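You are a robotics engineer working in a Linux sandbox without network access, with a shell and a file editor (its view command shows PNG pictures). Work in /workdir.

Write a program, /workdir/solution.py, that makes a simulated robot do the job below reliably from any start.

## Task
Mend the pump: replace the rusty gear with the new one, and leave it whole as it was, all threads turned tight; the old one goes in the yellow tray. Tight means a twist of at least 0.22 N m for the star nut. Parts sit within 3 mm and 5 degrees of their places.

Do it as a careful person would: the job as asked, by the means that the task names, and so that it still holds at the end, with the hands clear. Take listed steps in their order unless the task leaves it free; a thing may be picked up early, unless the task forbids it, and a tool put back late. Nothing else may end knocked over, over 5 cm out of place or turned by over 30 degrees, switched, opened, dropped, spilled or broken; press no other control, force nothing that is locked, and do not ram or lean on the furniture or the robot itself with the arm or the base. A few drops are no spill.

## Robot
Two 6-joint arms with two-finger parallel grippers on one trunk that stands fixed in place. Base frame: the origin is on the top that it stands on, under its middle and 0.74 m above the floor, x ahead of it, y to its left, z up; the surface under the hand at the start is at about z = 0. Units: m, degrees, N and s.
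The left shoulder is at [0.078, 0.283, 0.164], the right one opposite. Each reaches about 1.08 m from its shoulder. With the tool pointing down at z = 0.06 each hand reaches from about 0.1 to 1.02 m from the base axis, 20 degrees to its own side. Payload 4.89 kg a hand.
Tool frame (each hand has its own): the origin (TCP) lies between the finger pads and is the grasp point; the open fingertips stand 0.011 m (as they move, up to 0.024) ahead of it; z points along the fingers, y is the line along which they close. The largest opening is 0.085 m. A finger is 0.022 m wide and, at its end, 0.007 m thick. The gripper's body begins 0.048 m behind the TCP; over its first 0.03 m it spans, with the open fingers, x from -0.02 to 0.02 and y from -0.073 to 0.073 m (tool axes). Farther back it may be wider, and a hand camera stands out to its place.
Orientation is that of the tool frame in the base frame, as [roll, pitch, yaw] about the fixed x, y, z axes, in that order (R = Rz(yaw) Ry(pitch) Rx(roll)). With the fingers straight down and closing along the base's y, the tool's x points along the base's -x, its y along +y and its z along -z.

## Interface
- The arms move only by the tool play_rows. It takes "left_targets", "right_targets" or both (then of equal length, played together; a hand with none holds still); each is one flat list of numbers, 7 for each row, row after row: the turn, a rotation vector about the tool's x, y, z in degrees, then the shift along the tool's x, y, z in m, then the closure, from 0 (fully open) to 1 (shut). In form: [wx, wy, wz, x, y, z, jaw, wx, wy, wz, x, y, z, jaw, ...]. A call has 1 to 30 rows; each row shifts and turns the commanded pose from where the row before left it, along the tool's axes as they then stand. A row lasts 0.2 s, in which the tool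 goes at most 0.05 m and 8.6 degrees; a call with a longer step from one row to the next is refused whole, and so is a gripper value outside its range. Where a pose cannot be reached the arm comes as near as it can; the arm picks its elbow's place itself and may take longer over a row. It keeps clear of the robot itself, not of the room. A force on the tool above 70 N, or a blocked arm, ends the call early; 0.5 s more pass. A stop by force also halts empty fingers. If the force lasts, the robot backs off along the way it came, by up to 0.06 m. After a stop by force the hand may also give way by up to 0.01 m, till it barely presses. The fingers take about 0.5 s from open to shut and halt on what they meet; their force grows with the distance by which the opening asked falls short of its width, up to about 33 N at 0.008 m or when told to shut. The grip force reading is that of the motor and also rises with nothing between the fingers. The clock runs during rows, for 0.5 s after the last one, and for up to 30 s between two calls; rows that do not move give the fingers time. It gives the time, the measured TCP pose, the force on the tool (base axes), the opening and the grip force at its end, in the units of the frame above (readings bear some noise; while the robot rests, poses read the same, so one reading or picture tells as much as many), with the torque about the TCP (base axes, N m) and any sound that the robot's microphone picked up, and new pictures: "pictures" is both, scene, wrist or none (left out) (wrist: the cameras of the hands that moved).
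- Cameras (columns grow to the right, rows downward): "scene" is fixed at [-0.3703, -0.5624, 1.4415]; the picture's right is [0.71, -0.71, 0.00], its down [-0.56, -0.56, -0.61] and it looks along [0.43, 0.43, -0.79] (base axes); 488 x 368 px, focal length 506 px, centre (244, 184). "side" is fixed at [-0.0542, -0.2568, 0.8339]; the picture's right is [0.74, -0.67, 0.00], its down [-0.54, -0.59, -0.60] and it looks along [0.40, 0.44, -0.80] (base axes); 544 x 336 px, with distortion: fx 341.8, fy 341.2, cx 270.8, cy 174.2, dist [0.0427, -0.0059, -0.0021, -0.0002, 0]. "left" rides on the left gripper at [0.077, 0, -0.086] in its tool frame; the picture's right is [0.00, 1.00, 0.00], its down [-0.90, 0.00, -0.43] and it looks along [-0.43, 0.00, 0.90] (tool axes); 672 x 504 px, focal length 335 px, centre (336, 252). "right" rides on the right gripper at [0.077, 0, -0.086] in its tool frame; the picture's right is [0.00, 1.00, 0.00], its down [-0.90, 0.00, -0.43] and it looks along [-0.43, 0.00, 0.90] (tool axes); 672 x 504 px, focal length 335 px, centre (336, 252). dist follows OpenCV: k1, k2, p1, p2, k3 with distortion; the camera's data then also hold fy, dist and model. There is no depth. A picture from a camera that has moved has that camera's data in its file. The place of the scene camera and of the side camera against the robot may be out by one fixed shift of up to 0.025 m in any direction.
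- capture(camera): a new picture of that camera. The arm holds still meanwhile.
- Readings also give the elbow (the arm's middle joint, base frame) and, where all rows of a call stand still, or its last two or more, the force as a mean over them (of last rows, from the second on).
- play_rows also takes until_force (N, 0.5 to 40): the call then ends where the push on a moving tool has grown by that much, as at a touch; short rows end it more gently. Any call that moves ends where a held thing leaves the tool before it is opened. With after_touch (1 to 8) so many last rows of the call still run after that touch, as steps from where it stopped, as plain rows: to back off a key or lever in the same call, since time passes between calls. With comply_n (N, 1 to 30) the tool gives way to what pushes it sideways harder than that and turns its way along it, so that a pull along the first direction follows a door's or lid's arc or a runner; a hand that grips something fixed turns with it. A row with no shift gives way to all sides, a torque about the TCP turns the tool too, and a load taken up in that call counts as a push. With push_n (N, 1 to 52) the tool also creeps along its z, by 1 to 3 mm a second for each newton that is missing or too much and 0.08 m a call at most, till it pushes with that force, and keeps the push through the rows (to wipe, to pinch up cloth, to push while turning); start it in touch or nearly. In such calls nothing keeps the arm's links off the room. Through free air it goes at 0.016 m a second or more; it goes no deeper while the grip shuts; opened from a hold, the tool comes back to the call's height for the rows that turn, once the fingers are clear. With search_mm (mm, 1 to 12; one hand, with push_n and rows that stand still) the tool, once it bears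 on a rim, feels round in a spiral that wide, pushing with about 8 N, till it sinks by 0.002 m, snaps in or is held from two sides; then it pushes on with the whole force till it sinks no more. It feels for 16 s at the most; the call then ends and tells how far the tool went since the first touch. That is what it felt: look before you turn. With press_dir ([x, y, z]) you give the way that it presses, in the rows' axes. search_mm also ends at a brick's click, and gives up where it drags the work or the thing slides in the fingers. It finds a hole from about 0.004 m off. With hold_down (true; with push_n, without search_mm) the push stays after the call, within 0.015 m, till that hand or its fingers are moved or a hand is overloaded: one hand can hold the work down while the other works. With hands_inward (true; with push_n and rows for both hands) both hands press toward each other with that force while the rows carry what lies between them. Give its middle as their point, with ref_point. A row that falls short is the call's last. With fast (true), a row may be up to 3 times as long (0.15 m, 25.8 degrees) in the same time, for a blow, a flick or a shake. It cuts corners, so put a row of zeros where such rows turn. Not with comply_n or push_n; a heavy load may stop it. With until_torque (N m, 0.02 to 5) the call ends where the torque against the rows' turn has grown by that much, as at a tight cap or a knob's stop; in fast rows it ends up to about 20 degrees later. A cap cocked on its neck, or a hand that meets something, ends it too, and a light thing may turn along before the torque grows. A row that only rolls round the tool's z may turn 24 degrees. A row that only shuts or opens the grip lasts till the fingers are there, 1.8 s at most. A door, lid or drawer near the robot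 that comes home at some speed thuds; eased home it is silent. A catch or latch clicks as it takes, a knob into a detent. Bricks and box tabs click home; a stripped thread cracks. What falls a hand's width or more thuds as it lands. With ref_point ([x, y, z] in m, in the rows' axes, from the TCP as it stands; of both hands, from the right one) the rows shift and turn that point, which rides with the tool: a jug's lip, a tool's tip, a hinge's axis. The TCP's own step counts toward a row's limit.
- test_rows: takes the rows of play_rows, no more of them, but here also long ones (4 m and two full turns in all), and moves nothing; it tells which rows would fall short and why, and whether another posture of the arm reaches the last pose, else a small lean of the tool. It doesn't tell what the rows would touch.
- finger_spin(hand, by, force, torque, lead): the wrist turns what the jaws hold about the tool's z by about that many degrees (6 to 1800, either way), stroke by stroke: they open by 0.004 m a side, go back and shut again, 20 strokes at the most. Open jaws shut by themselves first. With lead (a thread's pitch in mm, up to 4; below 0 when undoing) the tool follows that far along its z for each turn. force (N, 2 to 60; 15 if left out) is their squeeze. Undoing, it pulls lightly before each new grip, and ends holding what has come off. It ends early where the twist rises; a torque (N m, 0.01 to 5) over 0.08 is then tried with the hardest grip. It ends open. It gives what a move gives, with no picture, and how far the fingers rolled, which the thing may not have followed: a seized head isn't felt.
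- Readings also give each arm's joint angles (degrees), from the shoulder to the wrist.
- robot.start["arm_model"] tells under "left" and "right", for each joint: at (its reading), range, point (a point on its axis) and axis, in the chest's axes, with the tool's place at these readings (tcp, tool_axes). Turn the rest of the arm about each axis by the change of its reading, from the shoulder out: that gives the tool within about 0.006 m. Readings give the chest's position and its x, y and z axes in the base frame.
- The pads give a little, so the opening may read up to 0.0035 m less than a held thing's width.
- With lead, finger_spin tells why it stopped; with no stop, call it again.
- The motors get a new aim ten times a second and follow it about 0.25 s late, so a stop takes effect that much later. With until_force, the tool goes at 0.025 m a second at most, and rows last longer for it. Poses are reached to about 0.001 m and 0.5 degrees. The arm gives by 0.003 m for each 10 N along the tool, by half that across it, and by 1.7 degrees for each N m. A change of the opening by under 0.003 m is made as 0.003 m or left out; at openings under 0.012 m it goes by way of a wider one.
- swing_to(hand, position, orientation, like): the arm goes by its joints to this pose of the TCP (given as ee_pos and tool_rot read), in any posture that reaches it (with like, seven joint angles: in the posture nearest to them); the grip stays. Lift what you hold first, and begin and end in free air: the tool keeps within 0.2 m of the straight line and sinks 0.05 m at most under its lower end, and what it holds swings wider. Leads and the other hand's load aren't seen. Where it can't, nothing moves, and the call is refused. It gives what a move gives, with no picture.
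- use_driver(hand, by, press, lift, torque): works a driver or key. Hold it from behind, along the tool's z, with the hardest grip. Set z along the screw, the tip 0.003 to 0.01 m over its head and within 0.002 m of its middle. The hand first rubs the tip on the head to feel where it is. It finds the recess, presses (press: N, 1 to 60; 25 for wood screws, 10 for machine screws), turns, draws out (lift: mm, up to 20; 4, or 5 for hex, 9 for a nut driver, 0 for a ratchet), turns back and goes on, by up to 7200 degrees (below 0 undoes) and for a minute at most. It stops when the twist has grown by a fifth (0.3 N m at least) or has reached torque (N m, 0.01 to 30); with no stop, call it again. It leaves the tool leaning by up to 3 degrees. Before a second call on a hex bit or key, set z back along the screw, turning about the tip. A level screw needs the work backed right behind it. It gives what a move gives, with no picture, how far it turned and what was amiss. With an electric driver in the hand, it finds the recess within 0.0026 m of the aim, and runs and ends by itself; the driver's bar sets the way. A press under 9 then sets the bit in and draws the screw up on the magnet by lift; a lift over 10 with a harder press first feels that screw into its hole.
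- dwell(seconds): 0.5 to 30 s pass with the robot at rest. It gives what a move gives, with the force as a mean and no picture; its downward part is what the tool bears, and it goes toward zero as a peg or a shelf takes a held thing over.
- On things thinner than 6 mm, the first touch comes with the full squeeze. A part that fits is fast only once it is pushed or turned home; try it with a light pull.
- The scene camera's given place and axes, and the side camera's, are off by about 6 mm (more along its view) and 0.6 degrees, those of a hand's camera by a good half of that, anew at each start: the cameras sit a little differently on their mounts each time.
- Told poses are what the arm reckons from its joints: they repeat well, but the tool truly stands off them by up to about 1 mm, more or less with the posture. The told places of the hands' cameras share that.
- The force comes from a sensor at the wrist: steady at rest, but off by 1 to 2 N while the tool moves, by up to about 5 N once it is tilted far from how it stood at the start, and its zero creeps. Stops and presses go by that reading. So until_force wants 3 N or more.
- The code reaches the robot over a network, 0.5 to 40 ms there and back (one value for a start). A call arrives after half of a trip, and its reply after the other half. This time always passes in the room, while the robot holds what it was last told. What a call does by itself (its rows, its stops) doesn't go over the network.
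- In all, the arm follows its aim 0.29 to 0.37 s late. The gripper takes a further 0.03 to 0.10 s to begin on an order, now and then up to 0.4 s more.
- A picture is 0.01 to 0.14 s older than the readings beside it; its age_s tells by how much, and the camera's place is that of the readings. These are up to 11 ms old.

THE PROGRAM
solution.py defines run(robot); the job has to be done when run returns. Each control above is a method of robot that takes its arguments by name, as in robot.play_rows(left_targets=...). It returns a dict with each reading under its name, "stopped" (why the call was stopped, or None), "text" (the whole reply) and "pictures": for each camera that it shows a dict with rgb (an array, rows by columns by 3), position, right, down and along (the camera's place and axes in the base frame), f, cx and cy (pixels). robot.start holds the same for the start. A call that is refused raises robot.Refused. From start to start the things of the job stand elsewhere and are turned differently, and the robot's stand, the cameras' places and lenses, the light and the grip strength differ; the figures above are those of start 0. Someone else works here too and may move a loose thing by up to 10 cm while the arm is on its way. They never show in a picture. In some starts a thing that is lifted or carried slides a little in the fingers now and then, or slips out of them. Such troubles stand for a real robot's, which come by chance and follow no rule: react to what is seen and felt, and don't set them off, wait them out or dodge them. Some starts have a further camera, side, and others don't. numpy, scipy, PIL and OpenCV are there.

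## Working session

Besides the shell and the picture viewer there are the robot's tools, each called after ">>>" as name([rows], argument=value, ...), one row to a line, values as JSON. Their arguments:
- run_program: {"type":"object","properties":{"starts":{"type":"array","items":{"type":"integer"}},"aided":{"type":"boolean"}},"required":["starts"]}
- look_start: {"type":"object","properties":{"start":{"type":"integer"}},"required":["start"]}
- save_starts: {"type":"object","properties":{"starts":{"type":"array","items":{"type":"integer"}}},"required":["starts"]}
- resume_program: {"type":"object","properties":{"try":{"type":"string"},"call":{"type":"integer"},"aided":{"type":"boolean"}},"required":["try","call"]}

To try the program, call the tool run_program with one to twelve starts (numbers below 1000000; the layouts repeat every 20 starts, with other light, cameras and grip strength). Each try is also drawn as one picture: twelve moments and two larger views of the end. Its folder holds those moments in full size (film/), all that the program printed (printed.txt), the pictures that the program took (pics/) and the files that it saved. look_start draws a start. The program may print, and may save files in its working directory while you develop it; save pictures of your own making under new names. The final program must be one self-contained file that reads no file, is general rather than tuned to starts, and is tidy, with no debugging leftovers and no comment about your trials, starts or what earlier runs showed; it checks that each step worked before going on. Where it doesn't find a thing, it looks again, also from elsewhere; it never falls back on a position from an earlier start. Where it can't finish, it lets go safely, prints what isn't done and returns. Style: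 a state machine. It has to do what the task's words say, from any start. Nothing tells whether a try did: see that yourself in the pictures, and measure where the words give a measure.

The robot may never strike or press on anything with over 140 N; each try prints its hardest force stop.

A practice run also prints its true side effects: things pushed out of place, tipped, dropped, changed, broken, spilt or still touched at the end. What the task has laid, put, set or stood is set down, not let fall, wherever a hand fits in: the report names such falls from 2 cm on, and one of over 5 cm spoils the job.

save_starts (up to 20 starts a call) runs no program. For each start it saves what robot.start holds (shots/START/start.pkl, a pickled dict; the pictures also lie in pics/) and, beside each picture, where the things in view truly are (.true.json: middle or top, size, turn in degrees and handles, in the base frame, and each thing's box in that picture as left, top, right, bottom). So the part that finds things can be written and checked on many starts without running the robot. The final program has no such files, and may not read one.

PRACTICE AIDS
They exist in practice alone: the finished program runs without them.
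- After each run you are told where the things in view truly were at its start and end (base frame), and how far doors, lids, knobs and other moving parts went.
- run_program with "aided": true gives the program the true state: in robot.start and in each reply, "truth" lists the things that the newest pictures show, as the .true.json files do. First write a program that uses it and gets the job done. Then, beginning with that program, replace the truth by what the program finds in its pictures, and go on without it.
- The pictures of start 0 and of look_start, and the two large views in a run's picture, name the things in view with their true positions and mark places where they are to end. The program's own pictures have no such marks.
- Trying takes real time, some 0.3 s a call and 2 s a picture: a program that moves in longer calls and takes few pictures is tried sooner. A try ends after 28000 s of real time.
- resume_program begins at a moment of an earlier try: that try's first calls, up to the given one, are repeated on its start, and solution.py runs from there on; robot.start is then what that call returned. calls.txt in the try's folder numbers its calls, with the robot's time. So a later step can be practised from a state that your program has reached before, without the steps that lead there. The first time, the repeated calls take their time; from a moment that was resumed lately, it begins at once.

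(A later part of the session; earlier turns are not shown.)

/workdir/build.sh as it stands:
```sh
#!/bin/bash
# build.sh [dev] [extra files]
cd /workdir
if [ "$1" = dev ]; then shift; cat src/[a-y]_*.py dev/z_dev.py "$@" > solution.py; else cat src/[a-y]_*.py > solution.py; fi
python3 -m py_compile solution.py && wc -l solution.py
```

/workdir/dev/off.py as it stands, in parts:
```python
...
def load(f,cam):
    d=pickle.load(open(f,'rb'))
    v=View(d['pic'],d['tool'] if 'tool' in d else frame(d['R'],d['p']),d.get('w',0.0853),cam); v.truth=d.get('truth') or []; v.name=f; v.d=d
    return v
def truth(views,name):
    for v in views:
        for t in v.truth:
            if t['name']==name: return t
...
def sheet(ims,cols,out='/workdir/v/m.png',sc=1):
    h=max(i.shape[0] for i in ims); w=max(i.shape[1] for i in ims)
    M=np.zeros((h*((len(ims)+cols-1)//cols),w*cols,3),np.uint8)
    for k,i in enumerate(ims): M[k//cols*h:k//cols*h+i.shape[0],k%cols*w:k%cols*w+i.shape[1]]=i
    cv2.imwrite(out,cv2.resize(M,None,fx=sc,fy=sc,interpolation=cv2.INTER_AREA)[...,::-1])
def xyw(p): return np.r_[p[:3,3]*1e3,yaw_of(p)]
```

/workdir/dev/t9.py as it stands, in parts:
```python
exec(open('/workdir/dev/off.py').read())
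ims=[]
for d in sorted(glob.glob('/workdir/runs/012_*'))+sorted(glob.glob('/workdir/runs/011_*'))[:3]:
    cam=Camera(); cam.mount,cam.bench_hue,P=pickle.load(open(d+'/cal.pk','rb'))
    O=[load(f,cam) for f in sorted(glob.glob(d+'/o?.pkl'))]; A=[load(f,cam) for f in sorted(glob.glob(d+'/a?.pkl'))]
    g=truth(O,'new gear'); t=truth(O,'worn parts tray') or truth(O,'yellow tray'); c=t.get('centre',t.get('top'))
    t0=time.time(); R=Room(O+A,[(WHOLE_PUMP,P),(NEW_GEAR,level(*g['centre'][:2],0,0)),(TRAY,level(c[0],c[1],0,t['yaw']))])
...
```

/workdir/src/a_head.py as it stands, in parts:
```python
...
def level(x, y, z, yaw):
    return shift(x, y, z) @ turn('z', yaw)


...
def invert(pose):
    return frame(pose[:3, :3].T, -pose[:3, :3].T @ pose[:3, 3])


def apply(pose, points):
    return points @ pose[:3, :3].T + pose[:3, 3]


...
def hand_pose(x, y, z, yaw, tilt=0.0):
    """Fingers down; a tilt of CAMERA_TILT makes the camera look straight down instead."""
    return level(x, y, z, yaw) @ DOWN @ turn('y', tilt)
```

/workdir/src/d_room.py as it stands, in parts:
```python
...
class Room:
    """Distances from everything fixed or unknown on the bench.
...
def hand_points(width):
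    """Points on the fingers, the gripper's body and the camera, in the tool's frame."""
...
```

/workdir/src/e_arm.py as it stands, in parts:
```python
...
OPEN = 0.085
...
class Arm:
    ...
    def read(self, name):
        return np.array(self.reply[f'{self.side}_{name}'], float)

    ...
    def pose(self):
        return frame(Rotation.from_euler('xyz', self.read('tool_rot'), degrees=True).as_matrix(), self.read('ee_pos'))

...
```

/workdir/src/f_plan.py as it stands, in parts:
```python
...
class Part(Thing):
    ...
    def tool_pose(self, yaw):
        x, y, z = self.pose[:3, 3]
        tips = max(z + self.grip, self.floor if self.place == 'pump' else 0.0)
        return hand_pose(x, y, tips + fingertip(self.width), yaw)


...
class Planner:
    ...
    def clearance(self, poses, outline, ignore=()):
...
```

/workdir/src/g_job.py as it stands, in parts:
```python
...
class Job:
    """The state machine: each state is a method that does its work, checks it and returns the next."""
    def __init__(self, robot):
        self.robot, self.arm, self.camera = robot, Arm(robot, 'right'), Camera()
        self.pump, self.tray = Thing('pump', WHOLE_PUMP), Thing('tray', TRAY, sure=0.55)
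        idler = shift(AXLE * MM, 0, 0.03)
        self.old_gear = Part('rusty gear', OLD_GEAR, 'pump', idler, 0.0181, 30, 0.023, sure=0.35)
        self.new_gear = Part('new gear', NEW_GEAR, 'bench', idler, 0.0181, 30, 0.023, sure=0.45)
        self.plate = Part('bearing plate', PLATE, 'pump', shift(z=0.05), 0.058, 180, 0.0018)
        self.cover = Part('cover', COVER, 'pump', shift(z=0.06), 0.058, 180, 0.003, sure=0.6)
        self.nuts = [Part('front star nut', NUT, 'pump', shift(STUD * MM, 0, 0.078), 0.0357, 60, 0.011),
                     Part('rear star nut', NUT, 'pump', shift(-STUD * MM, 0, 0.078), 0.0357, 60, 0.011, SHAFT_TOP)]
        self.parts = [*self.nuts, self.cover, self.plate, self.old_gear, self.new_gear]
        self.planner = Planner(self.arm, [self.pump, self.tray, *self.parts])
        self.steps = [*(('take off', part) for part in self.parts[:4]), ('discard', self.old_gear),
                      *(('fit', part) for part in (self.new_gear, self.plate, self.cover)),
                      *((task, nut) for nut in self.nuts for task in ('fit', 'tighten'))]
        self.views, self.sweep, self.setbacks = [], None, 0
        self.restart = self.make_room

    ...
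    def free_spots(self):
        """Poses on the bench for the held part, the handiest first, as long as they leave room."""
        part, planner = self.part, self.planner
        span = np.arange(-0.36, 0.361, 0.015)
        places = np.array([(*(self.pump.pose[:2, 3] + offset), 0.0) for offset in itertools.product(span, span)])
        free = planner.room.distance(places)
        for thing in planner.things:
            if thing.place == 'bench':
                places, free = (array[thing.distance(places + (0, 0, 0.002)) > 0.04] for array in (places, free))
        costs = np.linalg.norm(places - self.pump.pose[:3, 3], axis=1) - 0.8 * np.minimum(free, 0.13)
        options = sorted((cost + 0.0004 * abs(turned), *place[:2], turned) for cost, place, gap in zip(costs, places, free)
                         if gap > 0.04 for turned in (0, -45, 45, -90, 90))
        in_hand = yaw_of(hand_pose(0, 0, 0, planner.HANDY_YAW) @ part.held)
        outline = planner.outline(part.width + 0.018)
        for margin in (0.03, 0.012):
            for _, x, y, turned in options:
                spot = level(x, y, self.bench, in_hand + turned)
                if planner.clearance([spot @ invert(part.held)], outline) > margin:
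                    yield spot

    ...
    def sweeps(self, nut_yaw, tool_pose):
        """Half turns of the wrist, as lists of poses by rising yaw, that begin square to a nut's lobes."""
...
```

```bash
cd /workdir; cat > dev/t10.py <<'E'
exec(open('/workdir/dev/off.py').read())
class Fake:
    class Refused(Exception): pass
    def __init__(s,n): s.start=pickle.load(open('/workdir/shots/%d/start.pkl'%n,'rb'))
ims=[]
for d in sorted(glob.glob('/workdir/runs/012_*'))+sorted(glob.glob('/workdir/runs/011_*'))[:3]:
    n=int(d.split('start')[1])%20
    job=Job(Fake(n)); cam=job.camera; cam.mount,cam.bench_hue,P=pickle.load(open(d+'/cal.pk','rb'))
    O=[load(f,cam) for f in sorted(glob.glob(d+'/o?.pkl'))]; A=[load(f,cam) for f in sorted(glob.glob(d+'/a?.pkl'))]
    g=truth(O,'new gear'); t=truth(O,'worn parts tray') or truth(O,'yellow tray'); c=t.get('centre',t.get('top'))
    job.pump.pose=P; job.new_gear.pose=level(*g['centre'][:2],0,g['yaw']); job.tray.pose=level(c[0],c[1],0,t['yaw'])
    pl=job.planner; pl.room=Room(O,[job.pump,job.tray,job.new_gear])
    cl=[round(pl.clearance([hand_pose(*P[:2,3],0.18,y)],hand_points(OPEN))*1e3) for y in (210,150,30,90,-30)]
    pl.room=R=Room(O+A,[job.pump,job.tray,job.new_gear])
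    for p in job.parts[:5]: p.pose=P@p.seat
    sw=[[round(l) for l,_ in job.sweeps(-90,nut.tool_pose)] for nut in job.nuts]
    t0=time.time()
    im=cv2.applyColorMap((R.heights/0.3*215+40*(R.heights>0)).astype(np.uint8),cv2.COLORMAP_TURBO)[...,::-1].copy()
    for part in job.parts[:4]:
        part.held=invert(part.tool_pose(90))@part.pose; part.place='hand'
        part.pose=next(job.free_spots()); part.place='bench'; job.steps.pop(0)
    print(n,cl,sw,'%.1fs'%(time.time()-t0),[xyw(p.pose)[[0,1,3]].round() for p in job.parts[:4]])
    for th in pl.things:
        i=np.round((apply(th.pose,th.shape.skin)-R.CORNER)/R.CELL).astype(int); im[i[:,0],i[:,1]]=255
    im=cv2.resize(im[20:170,30:210][::-1,::-1],None,fx=1.7,fy=1.7,interpolation=cv2.INTER_NEAREST); cv2.putText(im,d[-7:],(5,15),0,0.5,(255,255,255)); ims.append(im)
sheet(ims,4)
E
python3 dev/t10.py
```

```text
10 [70, 70, 48, 73, 70] [[30, -30, -90], [30, -30, -90]] 6.5s [array([151., -85., -90.]), array([121., 200., -90.]), array([211., 230., -45.]), array([ 16., 230., -90.])]
12 [69, 69, 69, 78, 69] [[30, -30, -90], [30, -30, -90]] 5.0s [array([ 60., 210., -90.]), array([195.,  -0., -90.]), array([225., 330., -45.]), array([-45., 225., -90.])]
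13 [69, 69, 69, 79, 69] [[30, -30, -90], [30, -30, -90]] 2.9s [array([200., -35., -90.]), array([290., -35., -90.]), array([125., 205., -90.]), array([ 245.,  280., -135.])]
14 [63, 63, 69, 78, 69] [[30, -30, -90], [30, -30, -90]] 5.9s [array([185., -35., -90.]), array([155., 220., -90.]), array([230., 310., -90.]), array([ 50., 220., -90.])]
18 [69, 69, 69, 79, 69] [[30, -30, -90], [30, -30, -90]] 5.0s [array([201., -35., -90.]), array([291., -35., -90.]), array([ 96., 205., -90.]), array([246., 325., -90.])]
0 [69, 69, 69, 78, 69] [[30, -30, -90], [30, -30, -90]] 4.8s [array([170., 235., -90.]), array([290., -35., -90.]), array([245., 310., -90.]), array([ 50., 220., -90.])]
4 [69, 69, 69, 78, 69] [[30, -30, -90], [30, -30, -90]] 5.5s [array([170., 235., -90.]), array([170., -35., -90.]), array([260., 280., -45.]), array([ 65., 220., -90.])]
5 [69, 69, 69, 78, 69] [[30, -30, -90], [30, -30, -90]] 8.6s [array([170., 235., -90.]), array([ 245.,  265., -135.]), array([ 65., 220., -90.]), array([290., 370., -90.])]
6 [69, 69, 69, 79, 69] [[30, -30, -90], [30, -30, -90]] 3.8s [array([ 190.,   40., -135.]), array([190., 130., 180.]), array([190., 250., -90.]), array([ 310.,  280., -135.])]
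7 [32, 32, 27, 32, 32] [[30, -30, -90], [30, -30, -90]] 4.6s [array([190., -35., -90.]), array([ 55., 220., -90.]), array([190., 280., -45.]), array([-50., 220., -90.])]
8 [57, 40, 60, 52, 70] [[-90, 30, -30], [30, -30, -90]] 2.9s [array([160., 150., -90.]), array([205., 270., -90.]), array([250., -30., -90.]), array([280., 360., -90.])]
9 [69, 69, 69, 78, 69] [[30, -30, -90], [30, -30, -90]] 6.0s [array([ 60., 210., -90.]), array([240.,  15., -90.]), array([150., -30., -45.]), array([-45., 225., -90.])]
1 [44, 42, 44, 44, 44] [[30, -30, -90], [30, -30, -90]] 12.8s [array([ 10., 225., -90.]), array([-80., 210., -90.]), array([295., -90., -90.]), array([ -35., -150.,  -90.])]
17 [44, 44, 44, 44, 44] [[30, -30, -90], [30, -30, -90]] 7.3s [array([190.,  15., -90.]), array([ 10., 225., -90.]), array([-95., 210., -90.]), array([280., -30., -90.])]
2 [28, 23, 68, 48, 69] [[30, -30, -90], [30, -30, -90]] 8.1s [array([195.,   0., -90.]), array([ 60., 225., -90.]), array([300., -30., -90.]), array([ -45., -150.,  -90.])]
```

View /workdir/v/m.png

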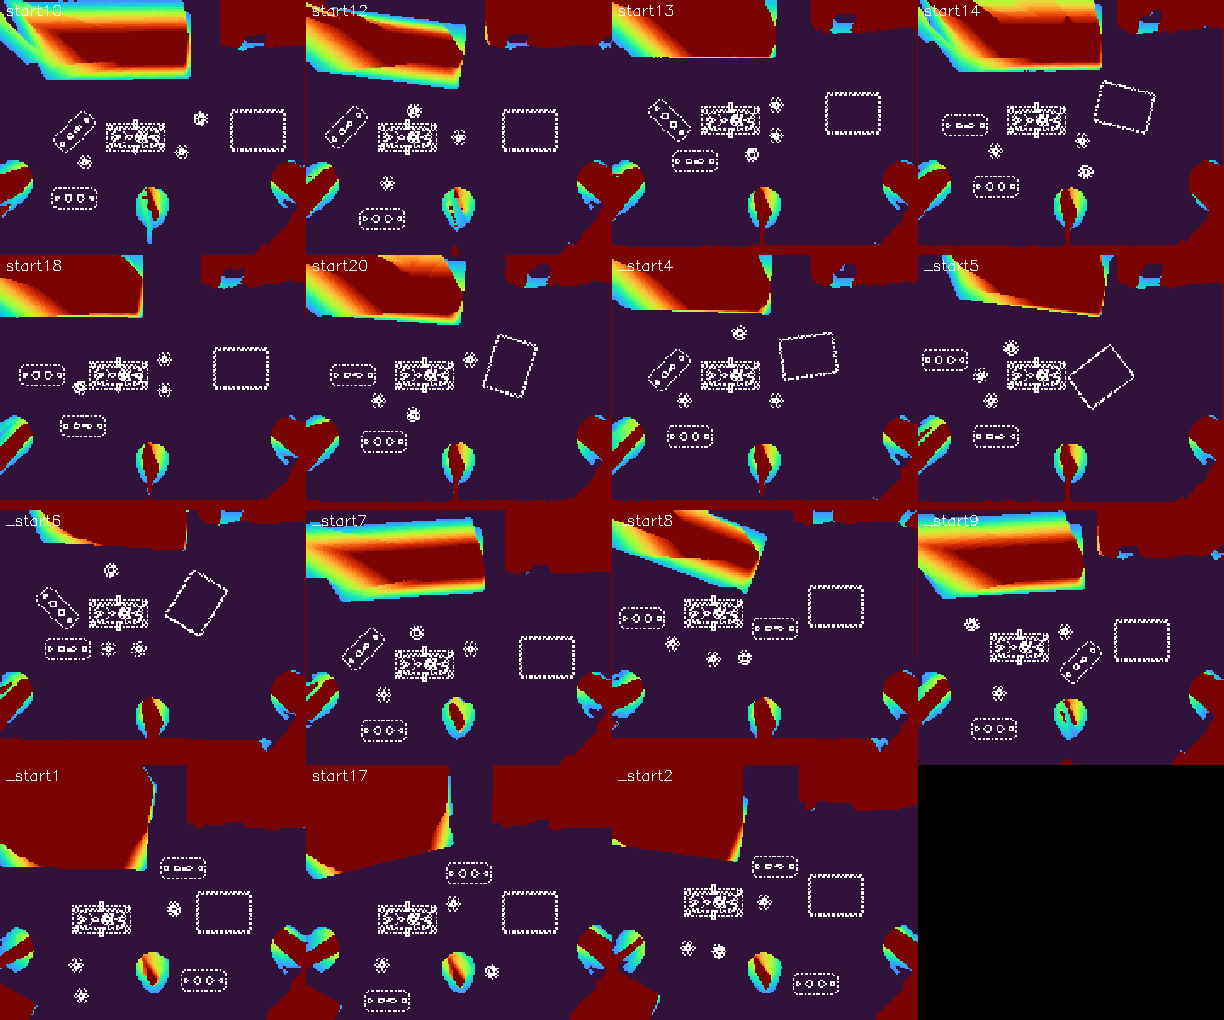

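```bash
cd /workdir; python3 - <<'E'
p='src/g_job.py'; s=open(p).read()
s=s.replace("""        costs = np.linalg.norm(places - self.pump.pose[:3, 3], axis=1) - 0.8 * np.minimum(free, 0.13)
""","""        costs = (np.linalg.norm(places - self.pump.pose[:3, 3], axis=1) + 0.6 * np.maximum(0, 0.11 - free)
                 + 1.5 * np.maximum(0, 0.14 - places[:, 0]))
""")
open(p,'w').write(s)
E
python3 dev/t10.py | cut -c1-12,58-; ./build.sh dev
```

```text
10 [70, 70, 6.6s [array([151., -85., -90.]), array([ 196.,  215., -135.]), array([ 91., 215., -90.]), array([226., 335., -90.])]
12 [69, 69, 3.7s [array([240.,  15., -90.]), array([ 165.,   -0., -135.]), array([225., 330., -45.]), array([ 75., 255., -90.])]
13 [69, 69, 3.1s [array([200., -35., -90.]), array([290., -35., -90.]), array([140., 220., -90.]), array([ 260.,  280., -135.])]
14 [63, 63, 7.0s [array([185., -35., -90.]), array([155., 220., -90.]), array([230., 310., -90.]), array([290., 460., -90.])]
18 [69, 69, 7.6s [array([201., -35., -90.]), array([291., -35., -90.]), array([381., -80., -90.]), array([246., 325., -90.])]
0 [69, 69, 6.8s [array([290., -35., -90.]), array([155., 220., -90.]), array([245., 280., -45.]), array([110., -95., -90.])]
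4 [69, 69, 6.2s [array([170., -35., -90.]), array([155., 220., -90.]), array([245., 280., -45.]), array([ 155., -140.,  -45.])]
5 [69, 69, 60.5s [array([170., 235., -90.]), array([ 245.,  265., -135.]), array([290., 370., -90.]), array([ 380., -200.,  -90.])]
6 [69, 69, 6.4s [array([ 190.,   40., -135.]), array([190., 130., 180.]), array([190., 250., -90.]), array([ 310.,  280., -135.])]
7 [32, 32, 2.6s [array([190., -35., -90.]), array([ 145.,  265., -135.]), array([ 265., -110., -180.]), array([ 40., 220., -90.])]
8 [57, 40, 6.2s [array([160., 150., -90.]), array([250.,  15., -90.]), array([190., 270., -90.]), array([280., 375., -90.])]
9 [69, 69, 6.6s [array([240.,  15., -90.]), array([ 165.,    0., -135.]), array([ 75., 255., -90.]), array([225., 465., -90.])]
1 [44, 42, 40.7s [array([ 235.,   -0., -135.]), array([265., -60., -90.]), array([ 10., 225., -90.]), array([ 325., -195., -135.])]
17 [44, 44, 8.5s [array([190.,  15., -90.]), array([ 265.,   45., -135.]), array([280., -75., -90.]), array([ 25., 255., -90.])]
2 [28, 23, 6.7s [array([240.,  15., -90.]), array([ 165.,    0., -135.]), array([330., -30., -90.]), array([ 75., 255., -90.])]
1500 solution.py
```

>>> run_program(starts=[0,1,2,3,4,5], aided=true)

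```text
start 0: the program crashed; ended at 70 s after 35 calls; force stops 0; side effects: none; picture: runs/013_start0/film.png
truly, at the start (base frame, m): drive gear middle [0.245, 0.118, 0.063], turned -90.0 degrees; new gear middle [0.128, 0.132, 0.02], turned -24.0 degrees; bearing plate middle [0.245, 0.1, 0.055], turned -90.0 degrees; pump cover middle [0.245, 0.1, 0.069], turned -90.0 degrees; star nut middle [0.245, 0.151, 0.089], turned -90.0 degrees; star nut middle [0.245, 0.049, 0.089], turned -90.0 degrees; repair tool box lid middle [0.589, -0.33, 0.167], turned to -0.0 degrees (shut 0.0, open 105.0); leaflet middle [0.499, 0.195, 0.133], turned -95.0 degrees; repair tool box middle [0.59, -0.33, 0.062], turned -90.0 degrees; worn parts tray middle [0.272, -0.151, 0.013], turned 163.0 degrees
truly, at the end (base frame, m): drive gear middle [0.245, 0.118, 0.063], turned -90.0 degrees; new gear middle [0.128, 0.132, 0.02], turned -24.0 degrees; bearing plate middle [0.245, 0.1, 0.055], turned -90.0 degrees; pump cover middle [0.245, 0.1, 0.069], turned -90.0 degrees; star nut middle [0.245, 0.151, 0.089], turned -90.0 degrees; star nut middle [0.245, 0.049, 0.089], turned -90.0 degrees; worn parts tray middle [0.272, -0.151, 0.013], turned 163.0 degrees; leaflet middle [0.499, 0.195, 0.133], turned -95.0 degrees
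truly, parts that move: repair tool box lid turns from 0 (shut) to 105 (open) degrees: -0 at the start, -0 to -0 on the way, -0 at the end
Traceback (most recent call last):
  File "solution.py", line 1499, in run
    job.run()
    ~~~~~~~^^
  File "solution.py", line 907, in run
    state = state()
  File "solution.py", line 1454, in g
    return f(self)
  File "solution.py", line 1250, in unscrew
    self.regrip(self.sweep)
    ~~~~~~~~~~~^^^^^^^^^^^^
  File "solution.py", line 1078, in regrip
    + arm.roll(yaw - heading, 0, SPIN_OPENING) + arm.rest(SPIN_OPENING) + arm.rest(SHUT))
      ~~~~~~~~^^^^^^^^^^^^^^^^^^^^^^^^^^^^^^^^
  File "solution.py", line 691, in roll
    return [self.row(level(0, 0, -rise / count, -yaw / count), opening)] * count
                                 ~~~~~~^~~~~~~
ZeroDivisionError: division by zero

start 1: the program crashed; ended at 557 s after 300 calls; force stops 0; side effects: none; picture: runs/013_start1/film.png
truly, at the start (base frame, m): drive gear middle [0.145, 0.168, 0.063], turned -90.0 degrees; new gear middle [0.175, -0.064, 0.02], turned 48.0 degrees; bearing plate middle [0.145, 0.15, 0.055], turned -90.0 degrees; pump cover middle [0.145, 0.15, 0.069], turned -90.0 degrees; star nut middle [0.145, 0.201, 0.089], turned -90.0 degrees; star nut middle [0.145, 0.099, 0.089], turned -90.0 degrees; yellow tray top [0.165, -0.21, 0.004], turned -90.0 degrees; leaflet middle [0.388, 0.226, 0.133], turned -91.0 degrees; repair tool box lid middle [0.489, -0.28, 0.167], turned to -0.0 degrees (shut 0.0, open 105.0); repair tool box middle [0.49, -0.28, 0.062], turned -90.0 degrees
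truly, at the end (base frame, m): drive gear middle [0.145, 0.168, 0.063], turned -92.0 degrees; bearing plate middle [0.145, 0.15, 0.055], turned -90.0 degrees; pump cover middle [0.145, 0.149, 0.069], turned -90.0 degrees; star nut middle [0.16, 0.315, 0.011], turned 15.0 degrees; star nut middle [0.145, 0.099, 0.096], turned 90.0 degrees; rusty gear middle [0.164, -0.171, 0.024], turned -75.0 degrees; yellow tray top [0.165, -0.21, 0.004], turned -90.0 degrees; leaflet middle [0.388, 0.226, 0.133], turned -91.0 degrees; worn parts tray middle [0.165, -0.21, 0.013], turned -90.0 degrees
truly, parts that move: repair tool box lid turns from 0 (shut) to 105 (open) degrees: -0 at the start, -0 to -0 on the way, -0 at the end
fit: the new gear does not go home
Traceback (most recent call last):
  File "solution.py", line 1499, in run
    job.run()
    ~~~~~~~^^
  File "solution.py", line 907, in run
    state = state()
  File "solution.py", line 1454, in g
    return f(self)
  File "solution.py", line 1369, in run_down
    self.regrip(self.sweep + 180)
    ~~~~~~~~~~~^^^^^^^^^^^^^^^^^^
  File "solution.py", line 1078, in regrip
    + arm.roll(yaw - heading, 0, SPIN_OPENING) + arm.rest(SPIN_OPENING) + arm.rest(SHUT))
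      ~~~~~~~~^^^^^^^^^^^^^^^^^^^^^^^^^^^^^^^^
  File "solution.py", line 691, in roll
    return [self.row(level(0, 0, -rise / count, -yaw / count), opening)] * count
                                 ~~~~~~^~~~~~~
ZeroDivisionError: division by zero

start 2: the program crashed; ended at 70 s after 35 calls; force stops 0; side effects: none; picture: runs/013_start2/film.png
truly, at the start (base frame, m): drive gear middle [0.195, 0.168, 0.063], turned -90.0 degrees; new gear middle [0.05, 0.134, 0.02], turned 25.0 degrees; bearing plate middle [0.195, 0.15, 0.055], turned -90.0 degrees; pump cover middle [0.195, 0.15, 0.069], turned -90.0 degrees; star nut middle [0.195, 0.201, 0.089], turned -90.0 degrees; star nut middle [0.195, 0.099, 0.089], turned -90.0 degrees; yellow tray top [0.215, -0.21, 0.004], turned -90.0 degrees; repair tool box lid middle [0.539, -0.28, 0.167], turned to -0.0 degrees (shut 0.0, open 105.0); repair tool box middle [0.54, -0.28, 0.062], turned -90.0 degrees; leaflet middle [0.436, 0.271, 0.133], turned -98.0 degrees
truly, at the end (base frame, m): new gear middle [0.05, 0.134, 0.02], turned 25.0 degrees; bearing plate middle [0.195, 0.15, 0.055], turned -90.0 degrees; pump cover middle [0.195, 0.15, 0.069], turned -90.0 degrees; star nut middle [0.195, 0.201, 0.089], turned -90.0 degrees; star nut middle [0.195, 0.099, 0.089], turned -90.0 degrees; yellow tray top [0.215, -0.21, 0.004], turned -90.0 degrees; leaflet middle [0.436, 0.271, 0.133], turned -98.0 degrees; worn parts tray middle [0.215, -0.21, 0.013], turned -90.0 degrees
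truly, parts that move: repair tool box lid turns from 0 (shut) to 105 (open) degrees: -0 at the start, -0 to -0 on the way, -0 at the end
Traceback (most recent call last):
  File "solution.py", line 1499, in run
    job.run()
    ~~~~~~~^^
  File "solution.py", line 907, in run
    state = state()
  File "solution.py", line 1454, in g
    return f(self)
  File "solution.py", line 1250, in unscrew
    self.regrip(self.sweep)
    ~~~~~~~~~~~^^^^^^^^^^^^
  File "solution.py", line 1078, in regrip
    + arm.roll(yaw - heading, 0, SPIN_OPENING) + arm.rest(SPIN_OPENING) + arm.rest(SHUT))
      ~~~~~~~~^^^^^^^^^^^^^^^^^^^^^^^^^^^^^^^^
  File "solution.py", line 691, in roll
    return [self.row(level(0, 0, -rise / count, -yaw / count), opening)] * count
                                 ~~~~~~^~~~~~~
ZeroDivisionError: division by zero

start 3: the program crashed; ended at 71 s after 35 calls; force stops 0; side effects: none; picture: runs/013_start3/film.png
truly, at the start (base frame, m): drive gear middle [0.195, 0.168, 0.063], turned -90.0 degrees; new gear middle [0.059, 0.118, 0.02], turned -6.0 degrees; bearing plate middle [0.195, 0.15, 0.055], turned -90.0 degrees; pump cover middle [0.195, 0.15, 0.069], turned -90.0 degrees; star nut middle [0.195, 0.201, 0.089], turned -90.0 degrees; star nut middle [0.195, 0.099, 0.089], turned -90.0 degrees; yellow tray top [0.215, -0.21, 0.004], turned -90.0 degrees; repair tool box lid middle [0.539, -0.28, 0.167], turned to -0.0 degrees (shut 0.0, open 105.0); repair tool box middle [0.54, -0.28, 0.062], turned -90.0 degrees; leaflet middle [0.379, 0.161, 0.133], turned -82.0 degrees; worn parts tray middle [0.215, -0.21, 0.013], turned -90.0 degrees
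truly, at the end (base frame, m): drive gear middle [0.195, 0.168, 0.063], turned -90.0 degrees; new gear middle [0.059, 0.118, 0.02], turned -6.0 degrees; bearing plate middle [0.195, 0.15, 0.055], turned -90.0 degrees; pump cover middle [0.195, 0.15, 0.069], turned -90.0 degrees; star nut middle [0.195, 0.201, 0.089], turned -90.0 degrees; star nut middle [0.195, 0.099, 0.089], turned -90.0 degrees; yellow tray top [0.215, -0.21, 0.004], turned -90.0 degrees; leaflet middle [0.379, 0.161, 0.133], turned -82.0 degrees; worn parts tray middle [0.215, -0.21, 0.013], turned -90.0 degrees
truly, parts that move: repair tool box lid turns from 0 (shut) to 105 (open) degrees: -0 at the start, -0 to -0 on the way, -0 at the end
Traceback (most recent call last):
  File "solution.py", line 1499, in run
    job.run()
    ~~~~~~~^^
  File "solution.py", line 907, in run
    state = state()
  File "solution.py", line 1454, in g
    return f(self)
  File "solution.py", line 1250, in unscrew
    self.regrip(self.sweep)
    ~~~~~~~~~~~^^^^^^^^^^^^
  File "solution.py", line 1078, in regrip
    + arm.roll(yaw - heading, 0, SPIN_OPENING) + arm.rest(SPIN_OPENING) + arm.rest(SHUT))
      ~~~~~~~~^^^^^^^^^^^^^^^^^^^^^^^^^^^^^^^^
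  File "solution.py", line 691, in roll
    return [self.row(level(0, 0, -rise / count, -yaw / count), opening)] * count
                                 ~~~~~~^~~~~~~
ZeroDivisionError: division by zero

start 4: the program crashed; ended at 69 s after 35 calls; force stops 0; side effects: none; picture: runs/013_start4/film.png
truly, at the start (base frame, m): drive gear middle [0.245, 0.118, 0.063], turned -90.0 degrees; new gear middle [0.368, 0.074, 0.02], turned -41.0 degrees; bearing plate middle [0.245, 0.1, 0.055], turned -90.0 degrees; pump cover middle [0.245, 0.1, 0.069], turned -90.0 degrees; star nut middle [0.245, 0.151, 0.089], turned -90.0 degrees; star nut middle [0.245, 0.049, 0.089], turned -90.0 degrees; yellow tray top [0.301, -0.129, 0.004], turned -82.0 degrees; repair tool box lid middle [0.589, -0.33, 0.167], turned to -0.0 degrees (shut 0.0, open 105.0); repair tool box middle [0.59, -0.33, 0.062], turned -90.0 degrees; leaflet middle [0.525, 0.19, 0.133], turned -92.0 degrees; worn parts tray middle [0.301, -0.129, 0.013], turned -82.0 degrees
truly, at the end (base frame, m): drive gear middle [0.245, 0.118, 0.063], turned -90.0 degrees; new gear middle [0.368, 0.074, 0.02], turned -41.0 degrees; bearing plate middle [0.245, 0.1, 0.055], turned -90.0 degrees; pump cover middle [0.245, 0.1, 0.069], turned -90.0 degrees; star nut middle [0.245, 0.151, 0.089], turned -90.0 degrees; star nut middle [0.245, 0.049, 0.089], turned -90.0 degrees; yellow tray top [0.301, -0.129, 0.004], turned -82.0 degrees; worn parts tray middle [0.301, -0.129, 0.013], turned -82.0 degrees; leaflet middle [0.525, 0.19, 0.133], turned -92.0 degrees
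truly, parts that move: repair tool box lid turns from 0 (shut) to 105 (open) degrees: -0 at the start, -0 to -0 on the way, -0 at the end
Traceback (most recent call last):
  File "solution.py", line 1499, in run
    job.run()
    ~~~~~~~^^
  File "solution.py", line 907, in run
    state = state()
  File "solution.py", line 1454, in g
    return f(self)
  File "solution.py", line 1250, in unscrew
    self.regrip(self.sweep)
    ~~~~~~~~~~~^^^^^^^^^^^^
  File "solution.py", line 1078, in regrip
    + arm.roll(yaw - heading, 0, SPIN_OPENING) + arm.rest(SPIN_OPENING) + arm.rest(SHUT))
      ~~~~~~~~^^^^^^^^^^^^^^^^^^^^^^^^^^^^^^^^
  File "solution.py", line 691, in roll
    return [self.row(level(0, 0, -rise / count, -yaw / count), opening)] * count
                                 ~~~~~~^~~~~~~
ZeroDivisionError: division by zero

start 5: the program crashed; ended at 190 s after 85 calls; force stops 0; side effects: none; picture: runs/013_start5/film.png
truly, at the start (base frame, m): drive gear middle [0.245, 0.118, 0.063], turned -90.0 degrees; new gear middle [0.324, 0.175, 0.02], turned -46.0 degrees; bearing plate middle [0.245, 0.1, 0.055], turned -90.0 degrees; pump cover middle [0.245, 0.1, 0.069], turned -90.0 degrees; star nut middle [0.245, 0.151, 0.089], turned -90.0 degrees; star nut middle [0.245, 0.049, 0.089], turned -90.0 degrees; leaflet middle [0.535, 0.106, 0.133], turned -97.0 degrees; repair tool box lid middle [0.589, -0.33, 0.167], turned to -0.0 degrees (shut 0.0, open 105.0); worn parts tray middle [0.24, -0.089, 0.013], turned -53.0 degrees; repair tool box middle [0.59, -0.33, 0.062], turned -90.0 degrees
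truly, at the end (base frame, m): drive gear middle [0.245, 0.118, 0.063], turned -90.0 degrees; new gear middle [0.324, 0.175, 0.02], turned -46.0 degrees; bearing plate middle [0.245, 0.1, 0.055], turned -90.0 degrees; pump cover middle [0.245, 0.1, 0.069], turned -90.0 degrees; star nut middle [0.245, 0.151, 0.089], turned -90.0 degrees; star nut middle [0.171, 0.234, 0.011], turned -30.0 degrees; worn parts tray middle [0.24, -0.089, 0.013], turned -53.0 degrees; leaflet middle [0.535, 0.106, 0.133], turned -97.0 degrees
truly, parts that move: repair tool box lid turns from 0 (shut) to 105 (open) degrees: -0 at the start, -0 to -0 on the way, -0 at the end
Traceback (most recent call last):
  File "solution.py", line 1499, in run
    job.run()
    ~~~~~~~^^
  File "solution.py", line 907, in run
    state = state()
  File "solution.py", line 1454, in g
    return f(self)
  File "solution.py", line 1250, in unscrew
    self.regrip(self.sweep)
    ~~~~~~~~~~~^^^^^^^^^^^^
  File "solution.py", line 1078, in regrip
    + arm.roll(yaw - heading, 0, SPIN_OPENING) + arm.rest(SPIN_OPENING) + arm.rest(SHUT))
      ~~~~~~~~^^^^^^^^^^^^^^^^^^^^^^^^^^^^^^^^
  File "solution.py", line 691, in roll
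    return [self.row(level(0, 0, -rise / count, -yaw / count), opening)] * count
                                 ~~~~~~^~~~~~~
ZeroDivisionError: division by zero
```

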